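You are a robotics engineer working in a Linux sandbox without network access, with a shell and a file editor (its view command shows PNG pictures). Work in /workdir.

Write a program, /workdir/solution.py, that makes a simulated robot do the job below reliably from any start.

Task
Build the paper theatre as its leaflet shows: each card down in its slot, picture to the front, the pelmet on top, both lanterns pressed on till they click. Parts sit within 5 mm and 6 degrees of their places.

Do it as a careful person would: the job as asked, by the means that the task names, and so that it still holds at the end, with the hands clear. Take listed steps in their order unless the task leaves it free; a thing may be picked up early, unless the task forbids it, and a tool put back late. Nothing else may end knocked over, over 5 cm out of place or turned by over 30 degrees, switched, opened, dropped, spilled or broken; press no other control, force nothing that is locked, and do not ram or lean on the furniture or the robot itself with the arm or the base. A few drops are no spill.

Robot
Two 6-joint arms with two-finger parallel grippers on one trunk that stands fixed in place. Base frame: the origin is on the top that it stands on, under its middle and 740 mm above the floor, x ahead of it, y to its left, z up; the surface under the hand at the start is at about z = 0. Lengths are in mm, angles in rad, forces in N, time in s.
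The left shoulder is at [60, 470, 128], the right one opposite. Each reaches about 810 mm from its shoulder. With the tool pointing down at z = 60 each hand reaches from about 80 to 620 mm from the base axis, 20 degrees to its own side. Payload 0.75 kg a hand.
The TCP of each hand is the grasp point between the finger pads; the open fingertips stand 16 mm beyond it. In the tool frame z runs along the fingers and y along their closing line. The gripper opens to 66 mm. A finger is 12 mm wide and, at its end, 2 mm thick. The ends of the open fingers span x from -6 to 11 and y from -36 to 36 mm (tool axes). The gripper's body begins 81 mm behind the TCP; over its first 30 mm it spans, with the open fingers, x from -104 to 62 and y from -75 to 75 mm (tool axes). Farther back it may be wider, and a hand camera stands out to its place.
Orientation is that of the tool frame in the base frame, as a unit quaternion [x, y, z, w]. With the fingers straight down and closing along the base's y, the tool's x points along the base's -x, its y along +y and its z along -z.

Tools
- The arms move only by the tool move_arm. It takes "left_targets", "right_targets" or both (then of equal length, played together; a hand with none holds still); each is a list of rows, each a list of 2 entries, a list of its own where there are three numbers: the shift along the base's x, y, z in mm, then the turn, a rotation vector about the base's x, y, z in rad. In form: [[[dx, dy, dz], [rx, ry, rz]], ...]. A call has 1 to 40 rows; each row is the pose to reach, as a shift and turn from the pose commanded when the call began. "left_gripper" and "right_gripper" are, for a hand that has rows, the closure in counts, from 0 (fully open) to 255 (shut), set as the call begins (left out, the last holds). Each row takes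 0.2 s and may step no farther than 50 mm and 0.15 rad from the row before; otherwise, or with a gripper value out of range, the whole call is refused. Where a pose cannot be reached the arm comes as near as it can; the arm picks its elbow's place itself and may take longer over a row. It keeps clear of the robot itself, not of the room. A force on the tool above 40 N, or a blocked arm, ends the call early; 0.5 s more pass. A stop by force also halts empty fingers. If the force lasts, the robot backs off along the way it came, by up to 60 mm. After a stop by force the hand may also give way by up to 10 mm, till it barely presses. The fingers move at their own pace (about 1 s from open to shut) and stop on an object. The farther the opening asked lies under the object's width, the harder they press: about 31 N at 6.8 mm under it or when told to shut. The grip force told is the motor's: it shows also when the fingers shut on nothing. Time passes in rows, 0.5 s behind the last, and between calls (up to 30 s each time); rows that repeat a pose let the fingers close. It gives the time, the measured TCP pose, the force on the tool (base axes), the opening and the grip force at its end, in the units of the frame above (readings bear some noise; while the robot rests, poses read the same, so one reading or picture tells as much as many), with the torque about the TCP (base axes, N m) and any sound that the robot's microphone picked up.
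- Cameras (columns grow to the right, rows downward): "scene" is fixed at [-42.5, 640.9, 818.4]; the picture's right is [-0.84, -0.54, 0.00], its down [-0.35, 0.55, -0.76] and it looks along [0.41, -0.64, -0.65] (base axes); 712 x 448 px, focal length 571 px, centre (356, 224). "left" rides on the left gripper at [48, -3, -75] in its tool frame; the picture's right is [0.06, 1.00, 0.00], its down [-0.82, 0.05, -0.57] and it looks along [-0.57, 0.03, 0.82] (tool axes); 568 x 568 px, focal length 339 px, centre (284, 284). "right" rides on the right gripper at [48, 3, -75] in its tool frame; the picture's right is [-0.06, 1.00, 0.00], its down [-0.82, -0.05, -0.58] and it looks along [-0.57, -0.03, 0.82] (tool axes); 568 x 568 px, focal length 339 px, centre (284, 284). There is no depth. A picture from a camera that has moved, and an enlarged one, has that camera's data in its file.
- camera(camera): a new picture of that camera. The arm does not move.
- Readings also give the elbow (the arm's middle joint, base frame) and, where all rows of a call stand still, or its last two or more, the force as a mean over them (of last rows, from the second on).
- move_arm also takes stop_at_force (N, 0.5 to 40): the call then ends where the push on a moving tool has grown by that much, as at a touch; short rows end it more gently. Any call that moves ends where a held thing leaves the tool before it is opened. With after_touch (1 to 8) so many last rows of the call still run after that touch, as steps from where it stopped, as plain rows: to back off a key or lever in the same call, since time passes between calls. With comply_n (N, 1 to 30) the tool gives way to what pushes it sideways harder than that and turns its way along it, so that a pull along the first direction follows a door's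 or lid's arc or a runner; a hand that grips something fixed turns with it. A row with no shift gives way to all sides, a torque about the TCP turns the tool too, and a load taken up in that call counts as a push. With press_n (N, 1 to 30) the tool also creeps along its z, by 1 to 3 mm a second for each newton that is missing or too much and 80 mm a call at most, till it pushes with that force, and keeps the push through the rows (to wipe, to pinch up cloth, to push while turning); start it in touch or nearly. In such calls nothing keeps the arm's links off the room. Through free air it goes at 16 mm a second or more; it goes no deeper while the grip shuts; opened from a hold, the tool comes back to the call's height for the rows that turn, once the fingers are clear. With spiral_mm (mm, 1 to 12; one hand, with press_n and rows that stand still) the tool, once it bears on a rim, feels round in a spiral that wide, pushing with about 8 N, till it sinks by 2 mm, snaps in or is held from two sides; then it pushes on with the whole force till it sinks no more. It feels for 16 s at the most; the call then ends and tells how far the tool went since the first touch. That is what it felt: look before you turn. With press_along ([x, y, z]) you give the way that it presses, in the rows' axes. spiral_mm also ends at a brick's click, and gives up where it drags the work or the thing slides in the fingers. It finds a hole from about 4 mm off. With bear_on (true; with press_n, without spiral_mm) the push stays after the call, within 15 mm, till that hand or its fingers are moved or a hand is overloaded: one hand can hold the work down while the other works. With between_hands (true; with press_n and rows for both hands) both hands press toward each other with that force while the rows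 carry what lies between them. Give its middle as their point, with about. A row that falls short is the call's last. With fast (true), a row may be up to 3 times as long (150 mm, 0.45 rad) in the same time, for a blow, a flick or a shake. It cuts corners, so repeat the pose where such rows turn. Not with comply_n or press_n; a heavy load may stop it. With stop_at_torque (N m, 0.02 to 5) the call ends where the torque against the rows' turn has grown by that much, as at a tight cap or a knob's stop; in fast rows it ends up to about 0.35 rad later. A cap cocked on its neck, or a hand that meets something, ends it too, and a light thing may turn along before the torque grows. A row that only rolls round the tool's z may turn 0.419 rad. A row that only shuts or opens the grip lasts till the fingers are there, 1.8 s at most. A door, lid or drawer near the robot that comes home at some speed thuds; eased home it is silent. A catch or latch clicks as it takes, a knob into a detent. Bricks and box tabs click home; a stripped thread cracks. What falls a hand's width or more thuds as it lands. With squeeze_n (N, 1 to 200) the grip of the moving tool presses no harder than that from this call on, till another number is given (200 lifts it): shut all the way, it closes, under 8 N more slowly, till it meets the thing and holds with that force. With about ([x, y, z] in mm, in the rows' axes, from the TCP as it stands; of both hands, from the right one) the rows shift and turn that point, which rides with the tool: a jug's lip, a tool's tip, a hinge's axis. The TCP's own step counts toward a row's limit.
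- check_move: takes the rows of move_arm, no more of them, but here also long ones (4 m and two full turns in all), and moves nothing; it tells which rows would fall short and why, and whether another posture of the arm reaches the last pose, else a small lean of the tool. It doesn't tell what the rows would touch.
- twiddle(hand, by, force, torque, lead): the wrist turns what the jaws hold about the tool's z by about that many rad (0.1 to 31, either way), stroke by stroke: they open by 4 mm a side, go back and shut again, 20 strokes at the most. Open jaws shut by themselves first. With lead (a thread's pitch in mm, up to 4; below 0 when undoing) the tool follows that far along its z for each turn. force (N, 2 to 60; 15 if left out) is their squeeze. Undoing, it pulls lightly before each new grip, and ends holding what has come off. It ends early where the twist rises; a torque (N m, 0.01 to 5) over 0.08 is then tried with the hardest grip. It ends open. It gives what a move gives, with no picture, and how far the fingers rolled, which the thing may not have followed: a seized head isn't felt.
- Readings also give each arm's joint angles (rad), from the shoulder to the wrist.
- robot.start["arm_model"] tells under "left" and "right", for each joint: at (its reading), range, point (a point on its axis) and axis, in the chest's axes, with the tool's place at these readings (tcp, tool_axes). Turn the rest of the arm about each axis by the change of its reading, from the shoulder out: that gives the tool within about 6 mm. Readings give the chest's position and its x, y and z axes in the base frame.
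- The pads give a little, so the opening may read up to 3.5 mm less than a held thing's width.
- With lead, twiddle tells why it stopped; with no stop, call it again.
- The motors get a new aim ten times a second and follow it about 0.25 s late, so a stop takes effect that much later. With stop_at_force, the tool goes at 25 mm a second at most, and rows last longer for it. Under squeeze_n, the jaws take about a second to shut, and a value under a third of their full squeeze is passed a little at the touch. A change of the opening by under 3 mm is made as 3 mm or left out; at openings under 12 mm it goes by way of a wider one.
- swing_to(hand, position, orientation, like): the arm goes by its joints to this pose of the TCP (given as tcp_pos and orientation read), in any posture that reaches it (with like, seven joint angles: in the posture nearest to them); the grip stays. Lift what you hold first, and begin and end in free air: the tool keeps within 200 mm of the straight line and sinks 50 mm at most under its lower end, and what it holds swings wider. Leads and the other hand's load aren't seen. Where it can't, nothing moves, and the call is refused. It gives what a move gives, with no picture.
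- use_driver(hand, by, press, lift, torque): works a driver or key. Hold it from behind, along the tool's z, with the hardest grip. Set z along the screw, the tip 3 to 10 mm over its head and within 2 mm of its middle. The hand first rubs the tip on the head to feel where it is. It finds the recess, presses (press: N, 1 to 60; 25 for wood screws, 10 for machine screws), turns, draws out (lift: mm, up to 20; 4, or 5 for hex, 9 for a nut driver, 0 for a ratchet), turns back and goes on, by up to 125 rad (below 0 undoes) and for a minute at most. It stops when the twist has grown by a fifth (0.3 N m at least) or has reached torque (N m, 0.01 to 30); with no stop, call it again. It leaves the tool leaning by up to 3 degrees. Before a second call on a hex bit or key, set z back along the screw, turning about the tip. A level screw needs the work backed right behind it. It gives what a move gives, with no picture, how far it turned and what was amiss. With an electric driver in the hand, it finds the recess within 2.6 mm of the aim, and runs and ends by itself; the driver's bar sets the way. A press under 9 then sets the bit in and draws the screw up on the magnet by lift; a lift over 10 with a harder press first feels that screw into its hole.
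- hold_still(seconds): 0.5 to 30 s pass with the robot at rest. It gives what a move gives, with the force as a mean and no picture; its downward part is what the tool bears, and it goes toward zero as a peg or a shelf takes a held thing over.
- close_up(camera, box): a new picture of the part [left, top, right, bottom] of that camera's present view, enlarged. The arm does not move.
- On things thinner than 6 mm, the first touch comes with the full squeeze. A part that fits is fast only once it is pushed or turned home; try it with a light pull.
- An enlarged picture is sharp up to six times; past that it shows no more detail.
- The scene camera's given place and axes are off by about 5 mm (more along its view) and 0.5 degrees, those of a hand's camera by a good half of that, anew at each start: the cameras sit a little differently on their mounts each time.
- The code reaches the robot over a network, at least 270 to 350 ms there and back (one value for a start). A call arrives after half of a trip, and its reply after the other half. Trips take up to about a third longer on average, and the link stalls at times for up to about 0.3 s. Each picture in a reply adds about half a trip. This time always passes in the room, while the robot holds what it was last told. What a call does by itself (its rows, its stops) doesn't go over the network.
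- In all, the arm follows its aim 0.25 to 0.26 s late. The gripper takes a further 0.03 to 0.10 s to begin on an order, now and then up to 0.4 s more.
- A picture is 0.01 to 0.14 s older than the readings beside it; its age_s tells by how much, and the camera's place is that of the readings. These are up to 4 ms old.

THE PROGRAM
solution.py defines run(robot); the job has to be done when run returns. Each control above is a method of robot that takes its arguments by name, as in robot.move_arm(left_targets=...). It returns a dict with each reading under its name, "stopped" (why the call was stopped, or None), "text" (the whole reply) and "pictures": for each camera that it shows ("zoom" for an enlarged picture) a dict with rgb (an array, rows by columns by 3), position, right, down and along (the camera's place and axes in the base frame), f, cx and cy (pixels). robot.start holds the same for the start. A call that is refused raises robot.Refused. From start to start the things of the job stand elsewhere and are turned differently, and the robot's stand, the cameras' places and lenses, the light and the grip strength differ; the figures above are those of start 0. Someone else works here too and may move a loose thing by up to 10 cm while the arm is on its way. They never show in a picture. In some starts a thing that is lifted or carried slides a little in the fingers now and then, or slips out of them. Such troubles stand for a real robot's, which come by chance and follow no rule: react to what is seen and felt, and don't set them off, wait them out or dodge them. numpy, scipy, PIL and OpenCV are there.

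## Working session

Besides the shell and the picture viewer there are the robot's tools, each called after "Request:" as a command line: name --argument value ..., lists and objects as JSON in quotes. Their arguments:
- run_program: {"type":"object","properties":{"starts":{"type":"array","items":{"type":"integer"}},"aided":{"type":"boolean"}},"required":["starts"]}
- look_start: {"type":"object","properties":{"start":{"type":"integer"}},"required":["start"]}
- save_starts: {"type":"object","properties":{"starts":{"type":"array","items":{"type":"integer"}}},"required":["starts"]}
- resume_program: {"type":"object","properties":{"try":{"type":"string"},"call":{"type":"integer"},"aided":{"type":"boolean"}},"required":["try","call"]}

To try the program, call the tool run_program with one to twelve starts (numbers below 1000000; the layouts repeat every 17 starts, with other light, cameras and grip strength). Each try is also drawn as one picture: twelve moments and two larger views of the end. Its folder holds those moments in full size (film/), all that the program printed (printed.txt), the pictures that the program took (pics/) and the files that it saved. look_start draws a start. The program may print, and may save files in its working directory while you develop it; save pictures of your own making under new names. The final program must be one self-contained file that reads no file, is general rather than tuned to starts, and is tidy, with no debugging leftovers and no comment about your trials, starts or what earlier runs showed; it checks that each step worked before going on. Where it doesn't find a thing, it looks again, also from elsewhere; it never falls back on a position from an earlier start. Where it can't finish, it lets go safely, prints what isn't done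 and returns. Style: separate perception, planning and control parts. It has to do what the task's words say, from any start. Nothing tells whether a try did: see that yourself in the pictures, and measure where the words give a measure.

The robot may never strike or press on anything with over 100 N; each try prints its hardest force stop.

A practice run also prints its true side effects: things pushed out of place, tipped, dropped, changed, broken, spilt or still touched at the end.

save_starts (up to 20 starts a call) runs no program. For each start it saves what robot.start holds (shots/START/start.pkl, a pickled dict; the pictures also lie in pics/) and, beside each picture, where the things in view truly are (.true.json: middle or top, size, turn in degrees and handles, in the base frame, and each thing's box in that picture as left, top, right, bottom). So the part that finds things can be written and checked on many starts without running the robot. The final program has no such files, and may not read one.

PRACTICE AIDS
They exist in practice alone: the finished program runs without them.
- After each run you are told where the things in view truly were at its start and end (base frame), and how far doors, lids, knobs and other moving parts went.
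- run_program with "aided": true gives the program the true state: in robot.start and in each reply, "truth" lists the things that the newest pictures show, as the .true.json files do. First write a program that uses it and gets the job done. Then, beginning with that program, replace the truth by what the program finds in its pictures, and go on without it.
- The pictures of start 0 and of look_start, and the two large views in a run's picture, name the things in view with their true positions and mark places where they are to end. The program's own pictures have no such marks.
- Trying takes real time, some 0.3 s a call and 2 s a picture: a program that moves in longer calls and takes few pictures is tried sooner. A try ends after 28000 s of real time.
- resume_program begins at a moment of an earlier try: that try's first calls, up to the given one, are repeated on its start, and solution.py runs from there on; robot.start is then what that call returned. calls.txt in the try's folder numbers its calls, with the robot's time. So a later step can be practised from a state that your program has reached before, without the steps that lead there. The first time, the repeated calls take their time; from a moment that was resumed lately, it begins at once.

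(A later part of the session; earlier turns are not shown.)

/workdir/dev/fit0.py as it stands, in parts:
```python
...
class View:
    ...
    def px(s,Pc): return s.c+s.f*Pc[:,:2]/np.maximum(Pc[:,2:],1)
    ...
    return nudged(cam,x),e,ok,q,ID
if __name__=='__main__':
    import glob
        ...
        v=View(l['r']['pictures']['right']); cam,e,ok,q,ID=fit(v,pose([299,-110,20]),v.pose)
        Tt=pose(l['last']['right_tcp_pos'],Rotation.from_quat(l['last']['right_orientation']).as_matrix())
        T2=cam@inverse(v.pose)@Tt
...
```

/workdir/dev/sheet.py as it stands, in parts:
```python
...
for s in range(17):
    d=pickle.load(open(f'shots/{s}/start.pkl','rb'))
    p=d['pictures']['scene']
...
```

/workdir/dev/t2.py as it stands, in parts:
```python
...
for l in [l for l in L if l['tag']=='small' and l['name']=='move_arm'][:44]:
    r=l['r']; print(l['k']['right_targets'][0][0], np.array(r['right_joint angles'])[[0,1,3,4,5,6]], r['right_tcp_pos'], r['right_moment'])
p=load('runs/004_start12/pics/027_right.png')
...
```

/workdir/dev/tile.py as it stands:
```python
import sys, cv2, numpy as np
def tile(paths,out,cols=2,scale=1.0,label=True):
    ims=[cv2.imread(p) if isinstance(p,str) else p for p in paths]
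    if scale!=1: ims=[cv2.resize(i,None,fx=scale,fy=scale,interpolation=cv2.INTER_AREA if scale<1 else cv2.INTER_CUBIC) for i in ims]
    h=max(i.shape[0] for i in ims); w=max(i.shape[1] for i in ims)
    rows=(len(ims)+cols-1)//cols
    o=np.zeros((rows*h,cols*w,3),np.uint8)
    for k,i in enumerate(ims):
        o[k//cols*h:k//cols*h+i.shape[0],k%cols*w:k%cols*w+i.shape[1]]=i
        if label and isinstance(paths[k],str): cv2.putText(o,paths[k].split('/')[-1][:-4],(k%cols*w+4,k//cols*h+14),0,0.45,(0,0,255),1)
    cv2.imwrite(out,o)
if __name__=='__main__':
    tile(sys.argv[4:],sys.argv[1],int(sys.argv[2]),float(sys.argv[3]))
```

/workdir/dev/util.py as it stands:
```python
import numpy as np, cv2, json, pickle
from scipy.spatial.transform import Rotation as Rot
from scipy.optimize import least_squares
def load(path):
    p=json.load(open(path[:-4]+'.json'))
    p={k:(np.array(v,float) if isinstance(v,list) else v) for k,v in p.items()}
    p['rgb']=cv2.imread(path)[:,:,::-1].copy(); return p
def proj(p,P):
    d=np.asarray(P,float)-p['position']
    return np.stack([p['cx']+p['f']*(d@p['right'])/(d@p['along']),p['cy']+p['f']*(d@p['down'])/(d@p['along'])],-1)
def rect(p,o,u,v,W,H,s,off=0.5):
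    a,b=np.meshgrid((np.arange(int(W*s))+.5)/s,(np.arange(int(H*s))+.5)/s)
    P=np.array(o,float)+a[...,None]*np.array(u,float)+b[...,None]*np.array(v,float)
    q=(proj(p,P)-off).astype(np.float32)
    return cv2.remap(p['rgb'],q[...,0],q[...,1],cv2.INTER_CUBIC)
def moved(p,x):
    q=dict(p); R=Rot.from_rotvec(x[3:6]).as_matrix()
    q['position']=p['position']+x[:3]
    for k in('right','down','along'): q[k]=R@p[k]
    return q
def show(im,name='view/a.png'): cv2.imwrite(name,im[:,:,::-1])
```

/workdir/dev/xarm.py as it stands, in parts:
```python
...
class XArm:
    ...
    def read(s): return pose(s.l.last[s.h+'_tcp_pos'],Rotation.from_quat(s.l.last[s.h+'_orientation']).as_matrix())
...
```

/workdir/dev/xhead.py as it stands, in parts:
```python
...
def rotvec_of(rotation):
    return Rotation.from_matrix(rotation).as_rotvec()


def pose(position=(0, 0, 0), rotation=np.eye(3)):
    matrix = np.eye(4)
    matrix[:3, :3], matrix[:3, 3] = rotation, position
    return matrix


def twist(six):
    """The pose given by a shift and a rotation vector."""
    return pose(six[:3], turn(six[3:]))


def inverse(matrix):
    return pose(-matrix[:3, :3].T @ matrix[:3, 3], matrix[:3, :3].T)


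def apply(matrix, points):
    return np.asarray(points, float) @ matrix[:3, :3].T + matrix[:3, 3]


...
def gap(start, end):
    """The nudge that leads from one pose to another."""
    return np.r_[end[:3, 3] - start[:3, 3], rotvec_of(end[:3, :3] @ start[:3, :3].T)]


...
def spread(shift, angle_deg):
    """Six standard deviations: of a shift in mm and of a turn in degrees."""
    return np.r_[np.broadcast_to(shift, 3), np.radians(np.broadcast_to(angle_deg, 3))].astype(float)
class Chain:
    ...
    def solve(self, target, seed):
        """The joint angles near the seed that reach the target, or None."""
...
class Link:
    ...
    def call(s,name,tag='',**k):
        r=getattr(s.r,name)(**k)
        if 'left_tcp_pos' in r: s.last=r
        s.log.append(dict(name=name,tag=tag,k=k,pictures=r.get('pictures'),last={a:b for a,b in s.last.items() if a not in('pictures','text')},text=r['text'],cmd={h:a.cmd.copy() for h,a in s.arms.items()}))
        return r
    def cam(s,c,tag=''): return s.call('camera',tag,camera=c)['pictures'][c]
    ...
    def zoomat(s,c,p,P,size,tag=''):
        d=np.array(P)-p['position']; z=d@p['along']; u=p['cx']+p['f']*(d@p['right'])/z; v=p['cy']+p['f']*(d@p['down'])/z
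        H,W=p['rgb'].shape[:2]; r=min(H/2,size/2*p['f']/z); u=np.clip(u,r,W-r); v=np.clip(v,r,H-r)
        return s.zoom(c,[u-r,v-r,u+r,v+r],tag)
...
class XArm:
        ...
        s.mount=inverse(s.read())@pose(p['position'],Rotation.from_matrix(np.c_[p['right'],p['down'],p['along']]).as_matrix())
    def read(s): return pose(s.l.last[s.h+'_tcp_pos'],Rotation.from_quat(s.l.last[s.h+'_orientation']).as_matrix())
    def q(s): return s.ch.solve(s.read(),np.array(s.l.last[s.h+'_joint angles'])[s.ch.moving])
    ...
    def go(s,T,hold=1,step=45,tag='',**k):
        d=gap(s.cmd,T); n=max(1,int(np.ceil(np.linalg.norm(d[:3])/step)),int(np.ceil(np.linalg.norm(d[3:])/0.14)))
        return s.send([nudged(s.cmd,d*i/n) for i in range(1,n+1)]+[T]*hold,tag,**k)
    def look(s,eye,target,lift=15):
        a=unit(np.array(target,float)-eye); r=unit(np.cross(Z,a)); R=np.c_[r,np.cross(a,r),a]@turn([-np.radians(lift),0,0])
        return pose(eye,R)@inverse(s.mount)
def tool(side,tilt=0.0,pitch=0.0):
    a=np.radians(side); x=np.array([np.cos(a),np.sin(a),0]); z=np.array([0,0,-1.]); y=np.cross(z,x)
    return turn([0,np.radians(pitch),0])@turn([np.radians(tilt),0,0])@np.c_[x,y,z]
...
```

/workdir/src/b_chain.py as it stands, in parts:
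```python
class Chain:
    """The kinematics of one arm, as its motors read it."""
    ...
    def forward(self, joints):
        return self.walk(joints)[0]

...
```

```bash
cd /workdir
cat > dev/t3.py <<'E'
import sys; sys.path.insert(0,'dev')
from fit0 import *
np.set_printoptions(precision=2,suppress=True,linewidth=170)
for h in('right','left'):
    acc=[]
    for s in range(17):
        d=pickle.load(open(f'shots/{s}/start.pkl','rb')); v=View(d['pictures'][h])
        T=pose(d[h+'_tcp_pos'],Rotation.from_quat(d[h+'_orientation']).as_matrix()); M=inverse(T)@v.pose
        if s<4: print(h,M[:3,3],np.degrees(rotvec_of(M[:3,:3])))
        acc.append(v.rgb.max(2)<60)
    a=np.mean(acc,0); 
    if h=='right': A=a
show(np.repeat((np.hstack([A,a])*255).astype(np.uint8)[...,None],3,2))
E
python3 dev/t3.py
```

```text
right [ 48.5    2.05 -75.02] [-26.89 -28.64  90.14]
right [ 46.8    3.44 -75.23] [-26.94 -28.64  90.3 ]
right [ 48.67   3.45 -75.33] [-26.79 -28.63  90.14]
right [ 46.9    2.09 -75.04] [-26.95 -28.63  90.21]
left [ 47.34  -3.34 -74.94] [-28.03 -26.47  83.57]
left [ 47.55  -2.44 -75.16] [-28.14 -26.5   83.69]
left [ 48.31  -3.54 -75.46] [-28.12 -26.52  83.7 ]
left [ 47.    -2.69 -75.06] [-28.16 -26.52  83.53]
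```

View /workdir/view/a.png

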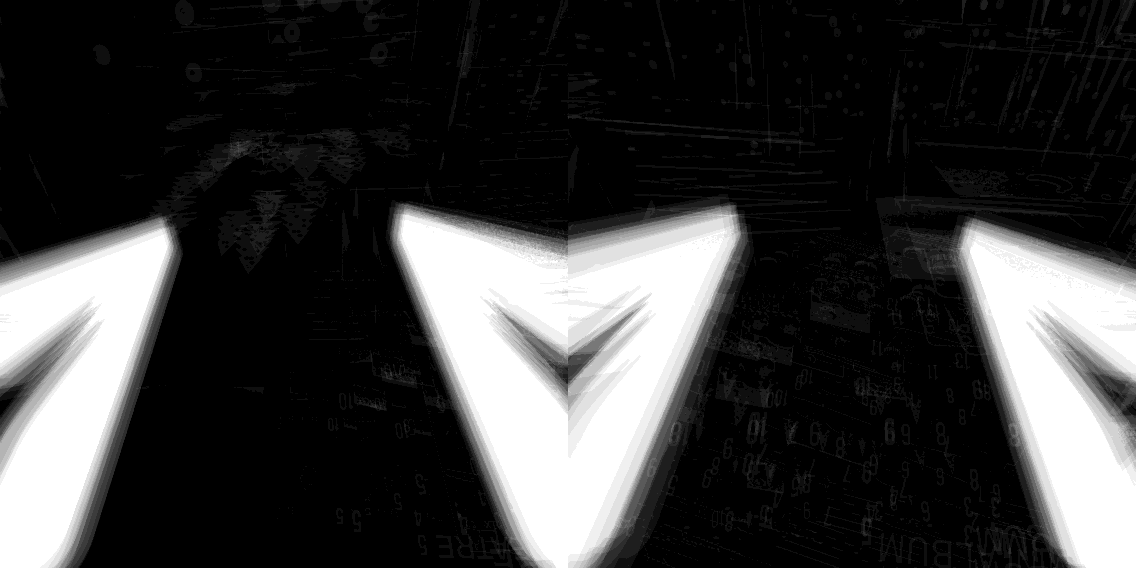

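```bash
cd /workdir && cat > dev/e4.py <<'E'
def body(l):
    things=l.r.start['truth']
    S=np.array([299,-110,20.])
    R,L=l.arms['right'],l.arms['left']
    L.go(pose([300,330,300],tool(180)))
    def shoot(a,eye,tgt,sel,lift=12):
        T=a.look(np.array(eye,float),tgt,lift); q=a.ch.solve(T,a.q()); print(a.h,eye,None if q is None else q.round(2))
        if q is None: return
        a.go(T,hold=3); p=l.cam(a.h,'full')
        for t in things:
            if sel(t): l.zoomat(a.h,p,t['centre'],max(t['size'])*1.15+15,t['name']+' %d'%t['centre'][1])
    right=lambda t:t['centre'][1]<-200
    shoot(R,[110,-290,230],[330,-290,50],right)
    shoot(R,[170,-250,250],[380,-330,50],right)
    shoot(R,[120,-230,130],[284,-320,25],lambda t:t['name'] in('red pelmet','yellow lantern'))
    R.go(pose([250,-330,300],tool(180)))
    shoot(R,[200,-330,330],[330,-300,16],lambda t:False,lift=15)
    R.go(pose([150,-330,300],tool(180)))
    for g in(0,60,120,180,230,255,0):
        R.go(R.cmd,hold=6,right_gripper=g); l.cam('right','fing')
    left=lambda t:0<t['centre'][1]<300
    shoot(L,[110,100,230],[320,80,50],left)
    shoot(L,[90,110,130],[284,90,40],lambda t:left(t) and t['centre'][0]<300)
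    shoot(L,[200,110,330],[320,80,16],lambda t:False)
    L.go(pose([200,250,300],tool(180)))
    for g in(0,60,120,180,230,255,0):
        L.go(L.cmd,hold=6,left_gripper=g); l.cam('left','fing')
    # the right gripper as the left camera sees it
    T=L.look(np.array([280,250,290.]),[300,-150,250],5); print(L.ch.solve(T,L.q()))
    R.go(pose([300,-150,190],tool(180)),right_gripper=200)
    L.go(pose([280,250,330],tool(90))); L.go(T,hold=3)
    for s in(180,-135,-90):
        R.go(pose([300,-150,190],tool(s)),hold=3); p=l.cam('left','grip'); l.zoomat('left',p,[300,-150,280],280,'gripz'); l.cam('scene','grip')
E
cat dev/xhead.py dev/e4.py > solution.py
```

```text
(no output)
```

Request:
run_program --starts '[12]' --aided true

```text
start 12: the program ran to its end; ended at 108 s after 92 calls; force stops 0; side effects: none; picture: runs/008_start12/film.png
truly, at the start (base frame, mm): flower bed card middle [234.0, 128.0, 21.0], turned -90.0 degrees; goose card middle [284.0, 58.0, 37.0], turned -90.0 degrees; owl card middle [284.0, 198.0, 40.0], turned -90.0 degrees; cake card middle [284.0, 128.0, 45.0], turned -90.0 degrees; hills card middle [339.0, 128.0, 37.0], turned -90.0 degrees; night sky card middle [406.0, 128.0, 69.0], turned -90.0 degrees; blossom tree card middle [337.0, -278.0, 57.0], turned -90.0 degrees; blossom tree card middle [341.0, -418.0, 57.0], turned -90.0 degrees; fir tree card middle [337.0, -348.0, 60.0], turned -90.0 degrees; fir tree card middle [402.0, -423.0, 60.0], turned -90.0 degrees; curtain card middle [402.0, -351.0, 71.0], turned -90.0 degrees; curtain card middle [406.0, -265.0, 71.0], turned -90.0 degrees; red pelmet middle [284.0, -348.0, 25.0], turned -90.0 degrees; yellow lantern middle [244.0, -270.0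, 27.0], turned -101.0 degrees; yellow lantern middle [244.0, -376.0, 27.0], turned -86.0 degrees; spacer strip middle [362.0, 450.0, 15.0], turned -90.0 degrees
truly, at the end (base frame, mm): flower bed card middle [234.0, 128.0, 21.0], turned -90.0 degrees; goose card middle [284.0, 58.0, 37.0], turned -90.0 degrees; owl card middle [284.0, 198.0, 40.0], turned -90.0 degrees; cake card middle [284.0, 128.0, 45.0], turned -90.0 degrees; hills card middle [339.0, 128.0, 37.0], turned -90.0 degrees; night sky card middle [406.0, 128.0, 69.0], turned -90.0 degrees; blossom tree card middle [337.0, -278.0, 57.0], turned -90.0 degrees; blossom tree card middle [341.0, -418.0, 57.0], turned -90.0 degrees; fir tree card middle [337.0, -348.0, 60.0], turned -90.0 degrees; fir tree card middle [402.0, -423.0, 60.0], turned -90.0 degrees; curtain card middle [402.0, -351.0, 71.0], turned -90.0 degrees; curtain card middle [406.0, -265.0, 71.0], turned -90.0 degrees; red pelmet middle [284.0, -348.0, 25.0], turned -90.0 degrees; yellow lantern middle [244.0, -270.0, 27.0], turned -101.0 degrees; yellow lantern middle [244.0, -376.0, 27.0], turned -86.0 degrees; theatre stage middle [299.0, -110.0, 15.0], turned -90.0 degrees
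right [110, -290, 230] [ 1.38 -0.58  2.31 -0.49  1.34  1.42]
right [170, -250, 250] [ 1.15 -0.37  2.09 -0.45  1.41  1.52]
right [120, -230, 130] [ 1.47 -0.15  2.34 -0.62  1.3   2.19]
right [200, -330, 330] [ 0.69 -0.41  1.88 -0.02  1.63  0.4 ]
left [110, 100, 230] [ 1.47  0.06  1.72 -0.47  1.3   1.42]
left [90, 110, 130] [ 1.62  0.15  1.99 -0.83  1.13  1.88]
left [200, 110, 330] [1.1  0.21 1.21 0.02 1.74 0.8 ]
[ 0.59703044 -0.31691337  1.98706467  0.88053237  0.99701513 -1.30396827]
```

```bash
cd /workdir
cat > dev/t4.py <<'E'
import sys; sys.path.insert(0,'dev')
from fit0 import *
from tile import tile
D=pickle.load(open('runs/008_start12/log.pkl','rb'))['log']
pic=lambda l: list(l['pictures'].values())[0]
print([(i,l['tag']) for i,l in enumerate(D) if l['pictures']])
tile([pic(l)['rgb'][:,:,::-1] for l in D if l['tag']=='full']+[pic(l)['rgb'][:,:,::-1] for l in D if l['tag']=='gripz'],'view/a.png',4,0.65)
E
python3 dev/t4.py
```

```text
[(2, 'full'), (3, 'blossom tree card -278'), (4, 'blossom tree card -418'), (5, 'fir tree card -348'), (6, 'fir tree card -423'), (7, 'curtain card -351'), (8, 'curtain card -265'), (9, 'red pelmet -348'), (10, 'yellow lantern -270'), (11, 'yellow lantern -376'), (13, 'full'), (14, 'blossom tree card -278'), (15, 'blossom tree card -418'), (16, 'fir tree card -348'), (17, 'fir tree card -423'), (18, 'curtain card -351'), (19, 'curtain card -265'), (20, 'red pelmet -348'), (21, 'yellow lantern -270'), (22, 'yellow lantern -376'), (24, 'full'), (25, 'red pelmet -348'), (26, 'yellow lantern -270'), (27, 'yellow lantern -376'), (30, 'full'), (33, 'fing'), (35, 'fing'), (37, 'fing'), (39, 'fing'), (41, 'fing'), (43, 'fing'), (45, 'fing'), (47, 'full'), (48, 'flower bed card 128'), (49, 'goose card 58'), (50, 'owl card 198'), (51, 'cake card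 128'), (52, 'hills card 128'), (53, 'night sky card 128'), (55, 'full'), (56, 'flower bed card 128'), (57, 'goose card 58'), (58, 'owl card 198'), (59, 'cake card 128'), (61, 'full'), (64, 'fing'), (66, 'fing'), (68, 'fing'), (70, 'fing'), (72, 'fing'), (74, 'fing'), (76, 'fing'), (81, 'grip'), (82, 'gripz'), (83, 'grip'), (85, 'grip'), (86, 'gripz'), (87, 'grip'), (89, 'grip'), (90, 'gripz'), (91, 'grip')]
```

View /workdir/view/a.png

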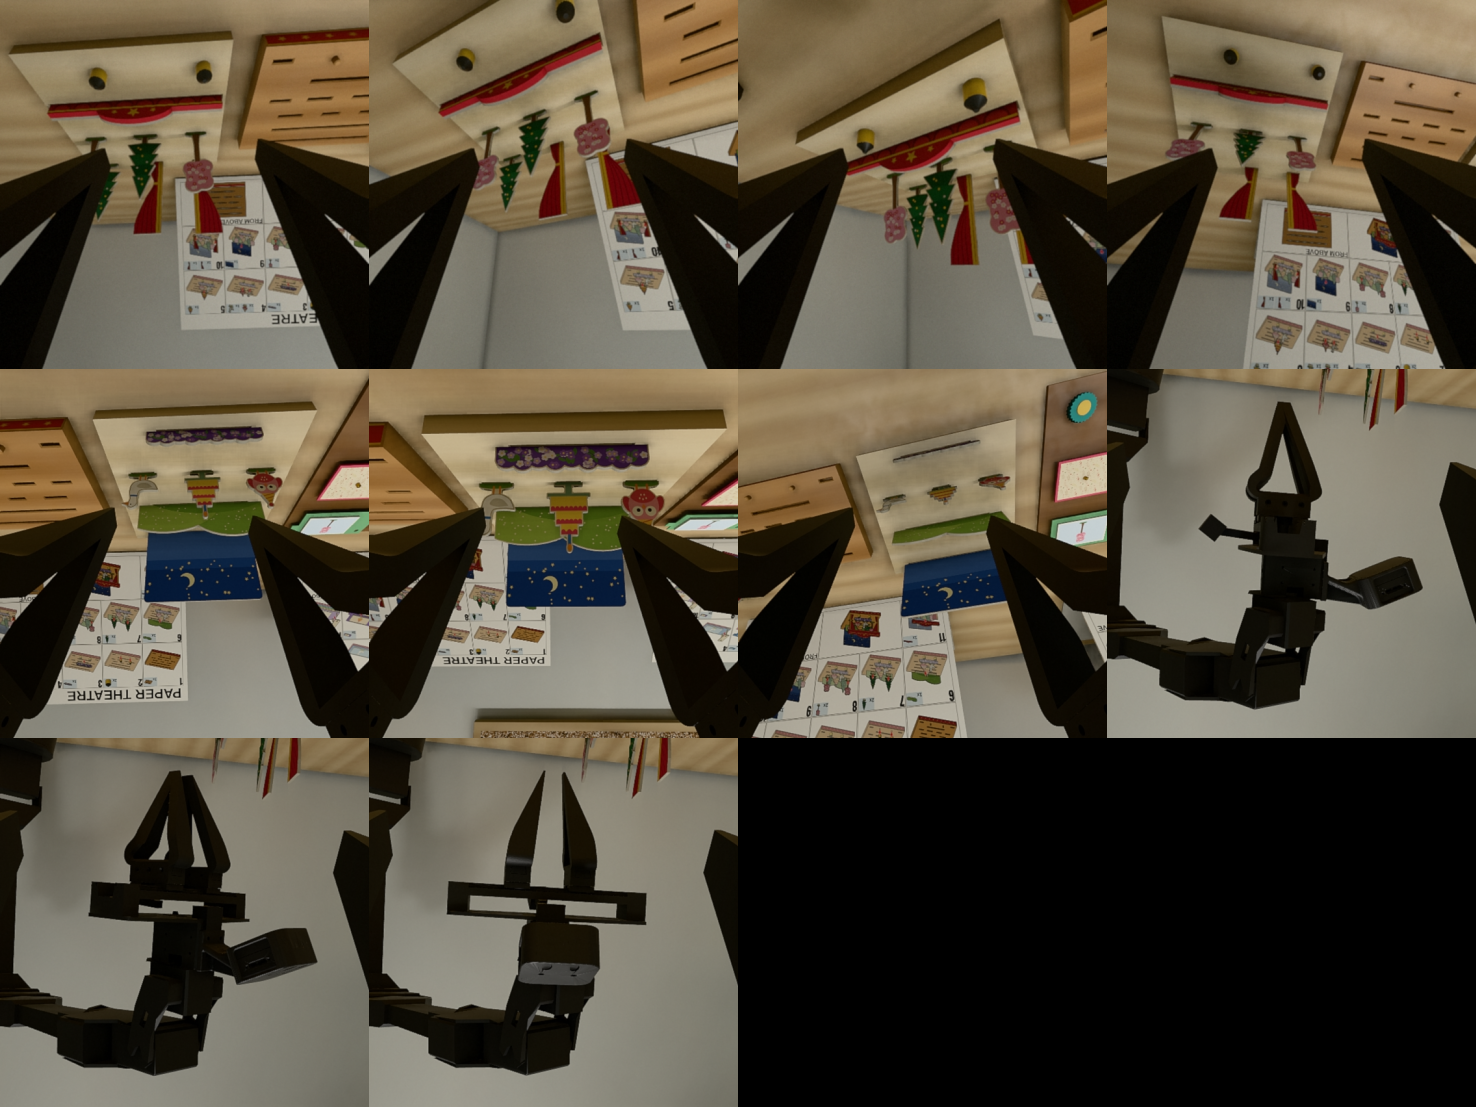

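```bash
cd /workdir && cat > dev/cal12.py <<'E'
import sys; sys.path.insert(0,'dev')
from fit0 import *
exec(open('src/b_chain.py').read())
np.set_printoptions(precision=2,suppress=True,linewidth=170)
out=pickle.load(open('dev/cal.pkl','rb'))
CAL={}
for h in('right','left'):
    rows,cal,chd=out['005_start12',h]
    ch=Chain.__new__(Chain); ch.__dict__=chd
    cal=[c for c in cal if c[4]>100 and c[5]<0.4]
    def model(x,q,cp,ch=ch): return twist(x[12:18])@ch.forward(q+x[:6])@inverse(ch.forward(q))@cp@twist(x[6:12])
    x=least_squares(lambda x:np.r_[np.array([gap(model(x,c[0],c[2]),c[3])/spread(.3,.1) for c in cal]).ravel(),x/np.r_[[.1]*6,spread(3,.5),spread(3,.5)]],np.zeros(18),loss='soft_l1').x
    CAL[h]=(ch,x,model)
def truecam(l):
    h=l['k']['camera']; ch,x,model=CAL[h]; v=View(list(l['pictures'].values())[0])
    T=pose(l['last'][h+'_tcp_pos'],Rotation.from_quat(l['last'][h+'_orientation']).as_matrix())
    q=ch.solve(T,np.array(l['last'][h+'_joint angles'])[ch.moving])
    v.told=v.pose; v.pose=model(x,q,v.pose); return v
def rect2(v,o,u,w,W,H,s):
    a,b=np.meshgrid((np.arange(int(W*s))+.5)/s,(np.arange(int(H*s))+.5)/s)
    P=np.array(o,float)+a[...,None]*np.array(u,float)+b[...,None]*np.array(w,float)
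    q=(v.px(apply(inverse(v.pose),P.reshape(-1,3)))-.5).astype(np.float32).reshape(*a.shape,2)
    return np.clip(cv2.remap(v.rgb,q[...,0],q[...,1],cv2.INTER_CUBIC),0,255).astype(np.uint8)
E
cat > dev/t5.py <<'E'
exec(open('dev/cal12.py').read())
D=pickle.load(open('runs/008_start12/log.pkl','rb'))['log']
S=4
def card(i,x,y,W,H,lean=0):
    v=truecam(D[i]); im=rect2(v,[x-1.5+lean*(H-10),y+W/2,H],[0,-1,0],[-lean,0,-1],W,H-4,S)
    im=np.clip(im*1.5,0,255).astype(np.uint8)
    for a in range(-int(W/20)*10,int(W/2),10): cv2.line(im,(int((W/2-a)*S),im.shape[0]-(14 if a else 28)),(int((W/2-a)*S),im.shape[0]),(0,255,255),1)
    for z in range(10,H,10): cv2.line(im,(0,(H-z)*S),(10,(H-z)*S),(0,255,255),1)
    return im
def row(ims):
    h=max(i.shape[0] for i in ims); return np.hstack([np.pad(i,((h-i.shape[0],0),(0,4),(0,0))) for i in ims])
r1=row([card(14,339,-278,50,120,-.033),card(16,339,-348,54,120,-.033),card(18,404,-348,54,145,-.033),card(19,404,-268,54,145,.033),card(49,284,58,50,80),card(50,284,198,50,80),card(59,284,128,50,90)])
r2=row([card(52,339,128,180,76),card(56,234,128,124,42)])
r3=row([card(25,280,-348,210,52)])
w=max(r.shape[1] for r in(r1,r2,r3)); show(np.vstack([np.pad(r,((0,4),(0,w-r.shape[1]),(0,0))) for r in(r1,r2,r3)]))
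E
python3 dev/t5.py
```

```text
(no output)
```

View /workdir/view/a.png

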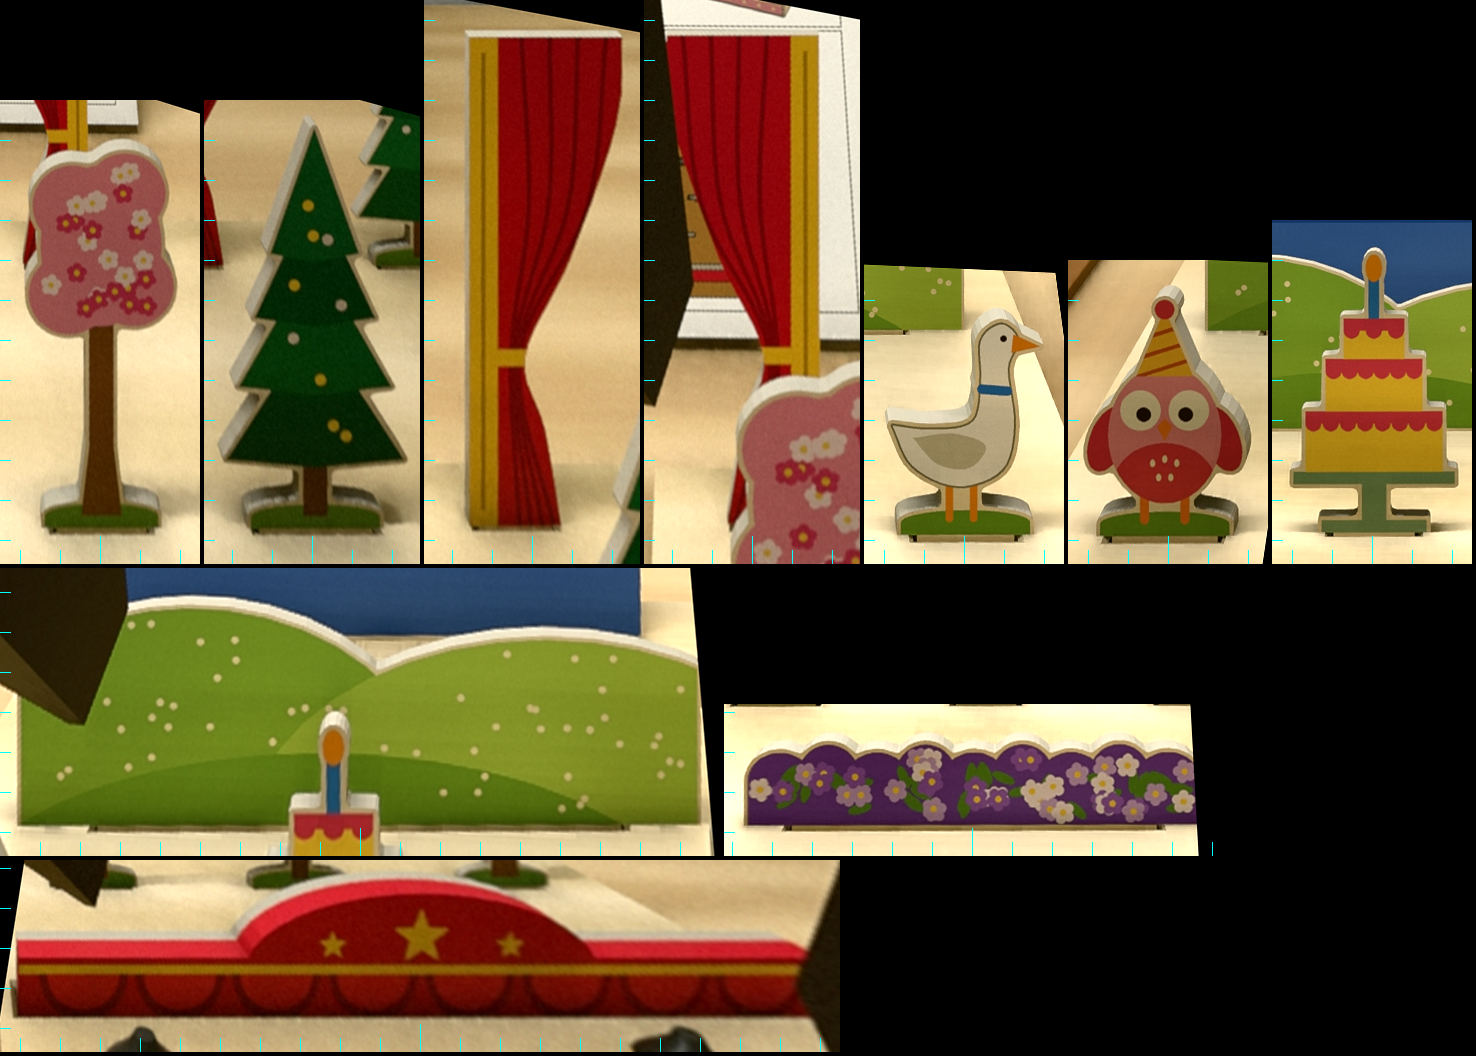

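```bash
cd /workdir
cat > dev/t6.py <<'E'
exec(open('dev/cal12.py').read())
D=pickle.load(open('runs/008_start12/log.pkl','rb'))['log']
def grid(im,o,S,step=10,sg=(-1,-1)):
    im=im.copy()
    for ax in(0,1):
        n=im.shape[1-ax]/S
        for a in range(int(np.ceil(min(o[ax],o[ax]+sg[ax]*n)/step))*step,int(max(o[ax],o[ax]+sg[ax]*n))+1,step):
            p=int(round((a-o[ax])*sg[ax]*S))
            if ax==0: cv2.line(im,(p,0),(p,6),(0,255,255)); (a%(2*step)==0) and cv2.putText(im,str(a),(p-10,16),0,.33,(0,255,255))
            else: cv2.line(im,(0,p),(6,p),(0,255,255)); (a%(2*step)==0) and cv2.putText(im,str(a),(8,p+4),0,.33,(0,255,255))
    return im
B=lambda im,k=1.5:np.clip(im*float(k),0,255).astype(np.uint8)
def row(ims):
    h=max(i.shape[0] for i in ims); return np.hstack([np.pad(i,((0,h-i.shape[0]),(0,4),(0,0))) for i in ims])
def col(rs):
    w=max(r.shape[1] for r in rs); return np.vstack([np.pad(r,((0,4),(0,w-r.shape[1]),(0,0))) for r in rs])
if __name__=='__main__':
    a=grid(B(rect2(truecam(D[30]),[440,-210,14],[0,-1,0],[-1,0,0],280,250,2)),(-210,440),2)
    b=grid(B(rect2(truecam(D[61]),[440,260,14],[0,-1,0],[-1,0,0],280,250,2)),(260,440),2)
    c=grid(B(rect2(truecam(D[2]),[224,-160,40],[0,-1,0],[0,0,-1],70,50,5)),(-160,40),5,5)
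    d=grid(B(rect2(truecam(D[26]),[244,-250,50],[0,-1,0],[0,0,-1],40,45,6)),(-250,50),6,5)
    G=[]
    for i,(u) in((82,[1,0,0]),(90,[1,0,0])):
        l=D[i]; ch,x,model=CAL['right']; q=ch.solve(pose(l['last']['right_tcp_pos'],Rotation.from_quat(l['last']['right_orientation']).as_matrix()),np.array(l['last']['right_joint angles'])[ch.moving])
        T=twist(x[12:18])@ch.forward(q+x[:6]); v=truecam(l); v.pose=inverse(T)@v.pose
        G.append(grid(B(rect2(v,[120,0,-200] if i==82 else [0,120,-200],[-1,0,0] if i==82 else [0,-1,0],[0,0,1],240,230,2.4),2),(120,-200),2.4,10,(-1,1)))
    show(col([row([a,b,d]),row(G+[c])]))
E
python3 dev/t6.py
```

```text
(no output)
```

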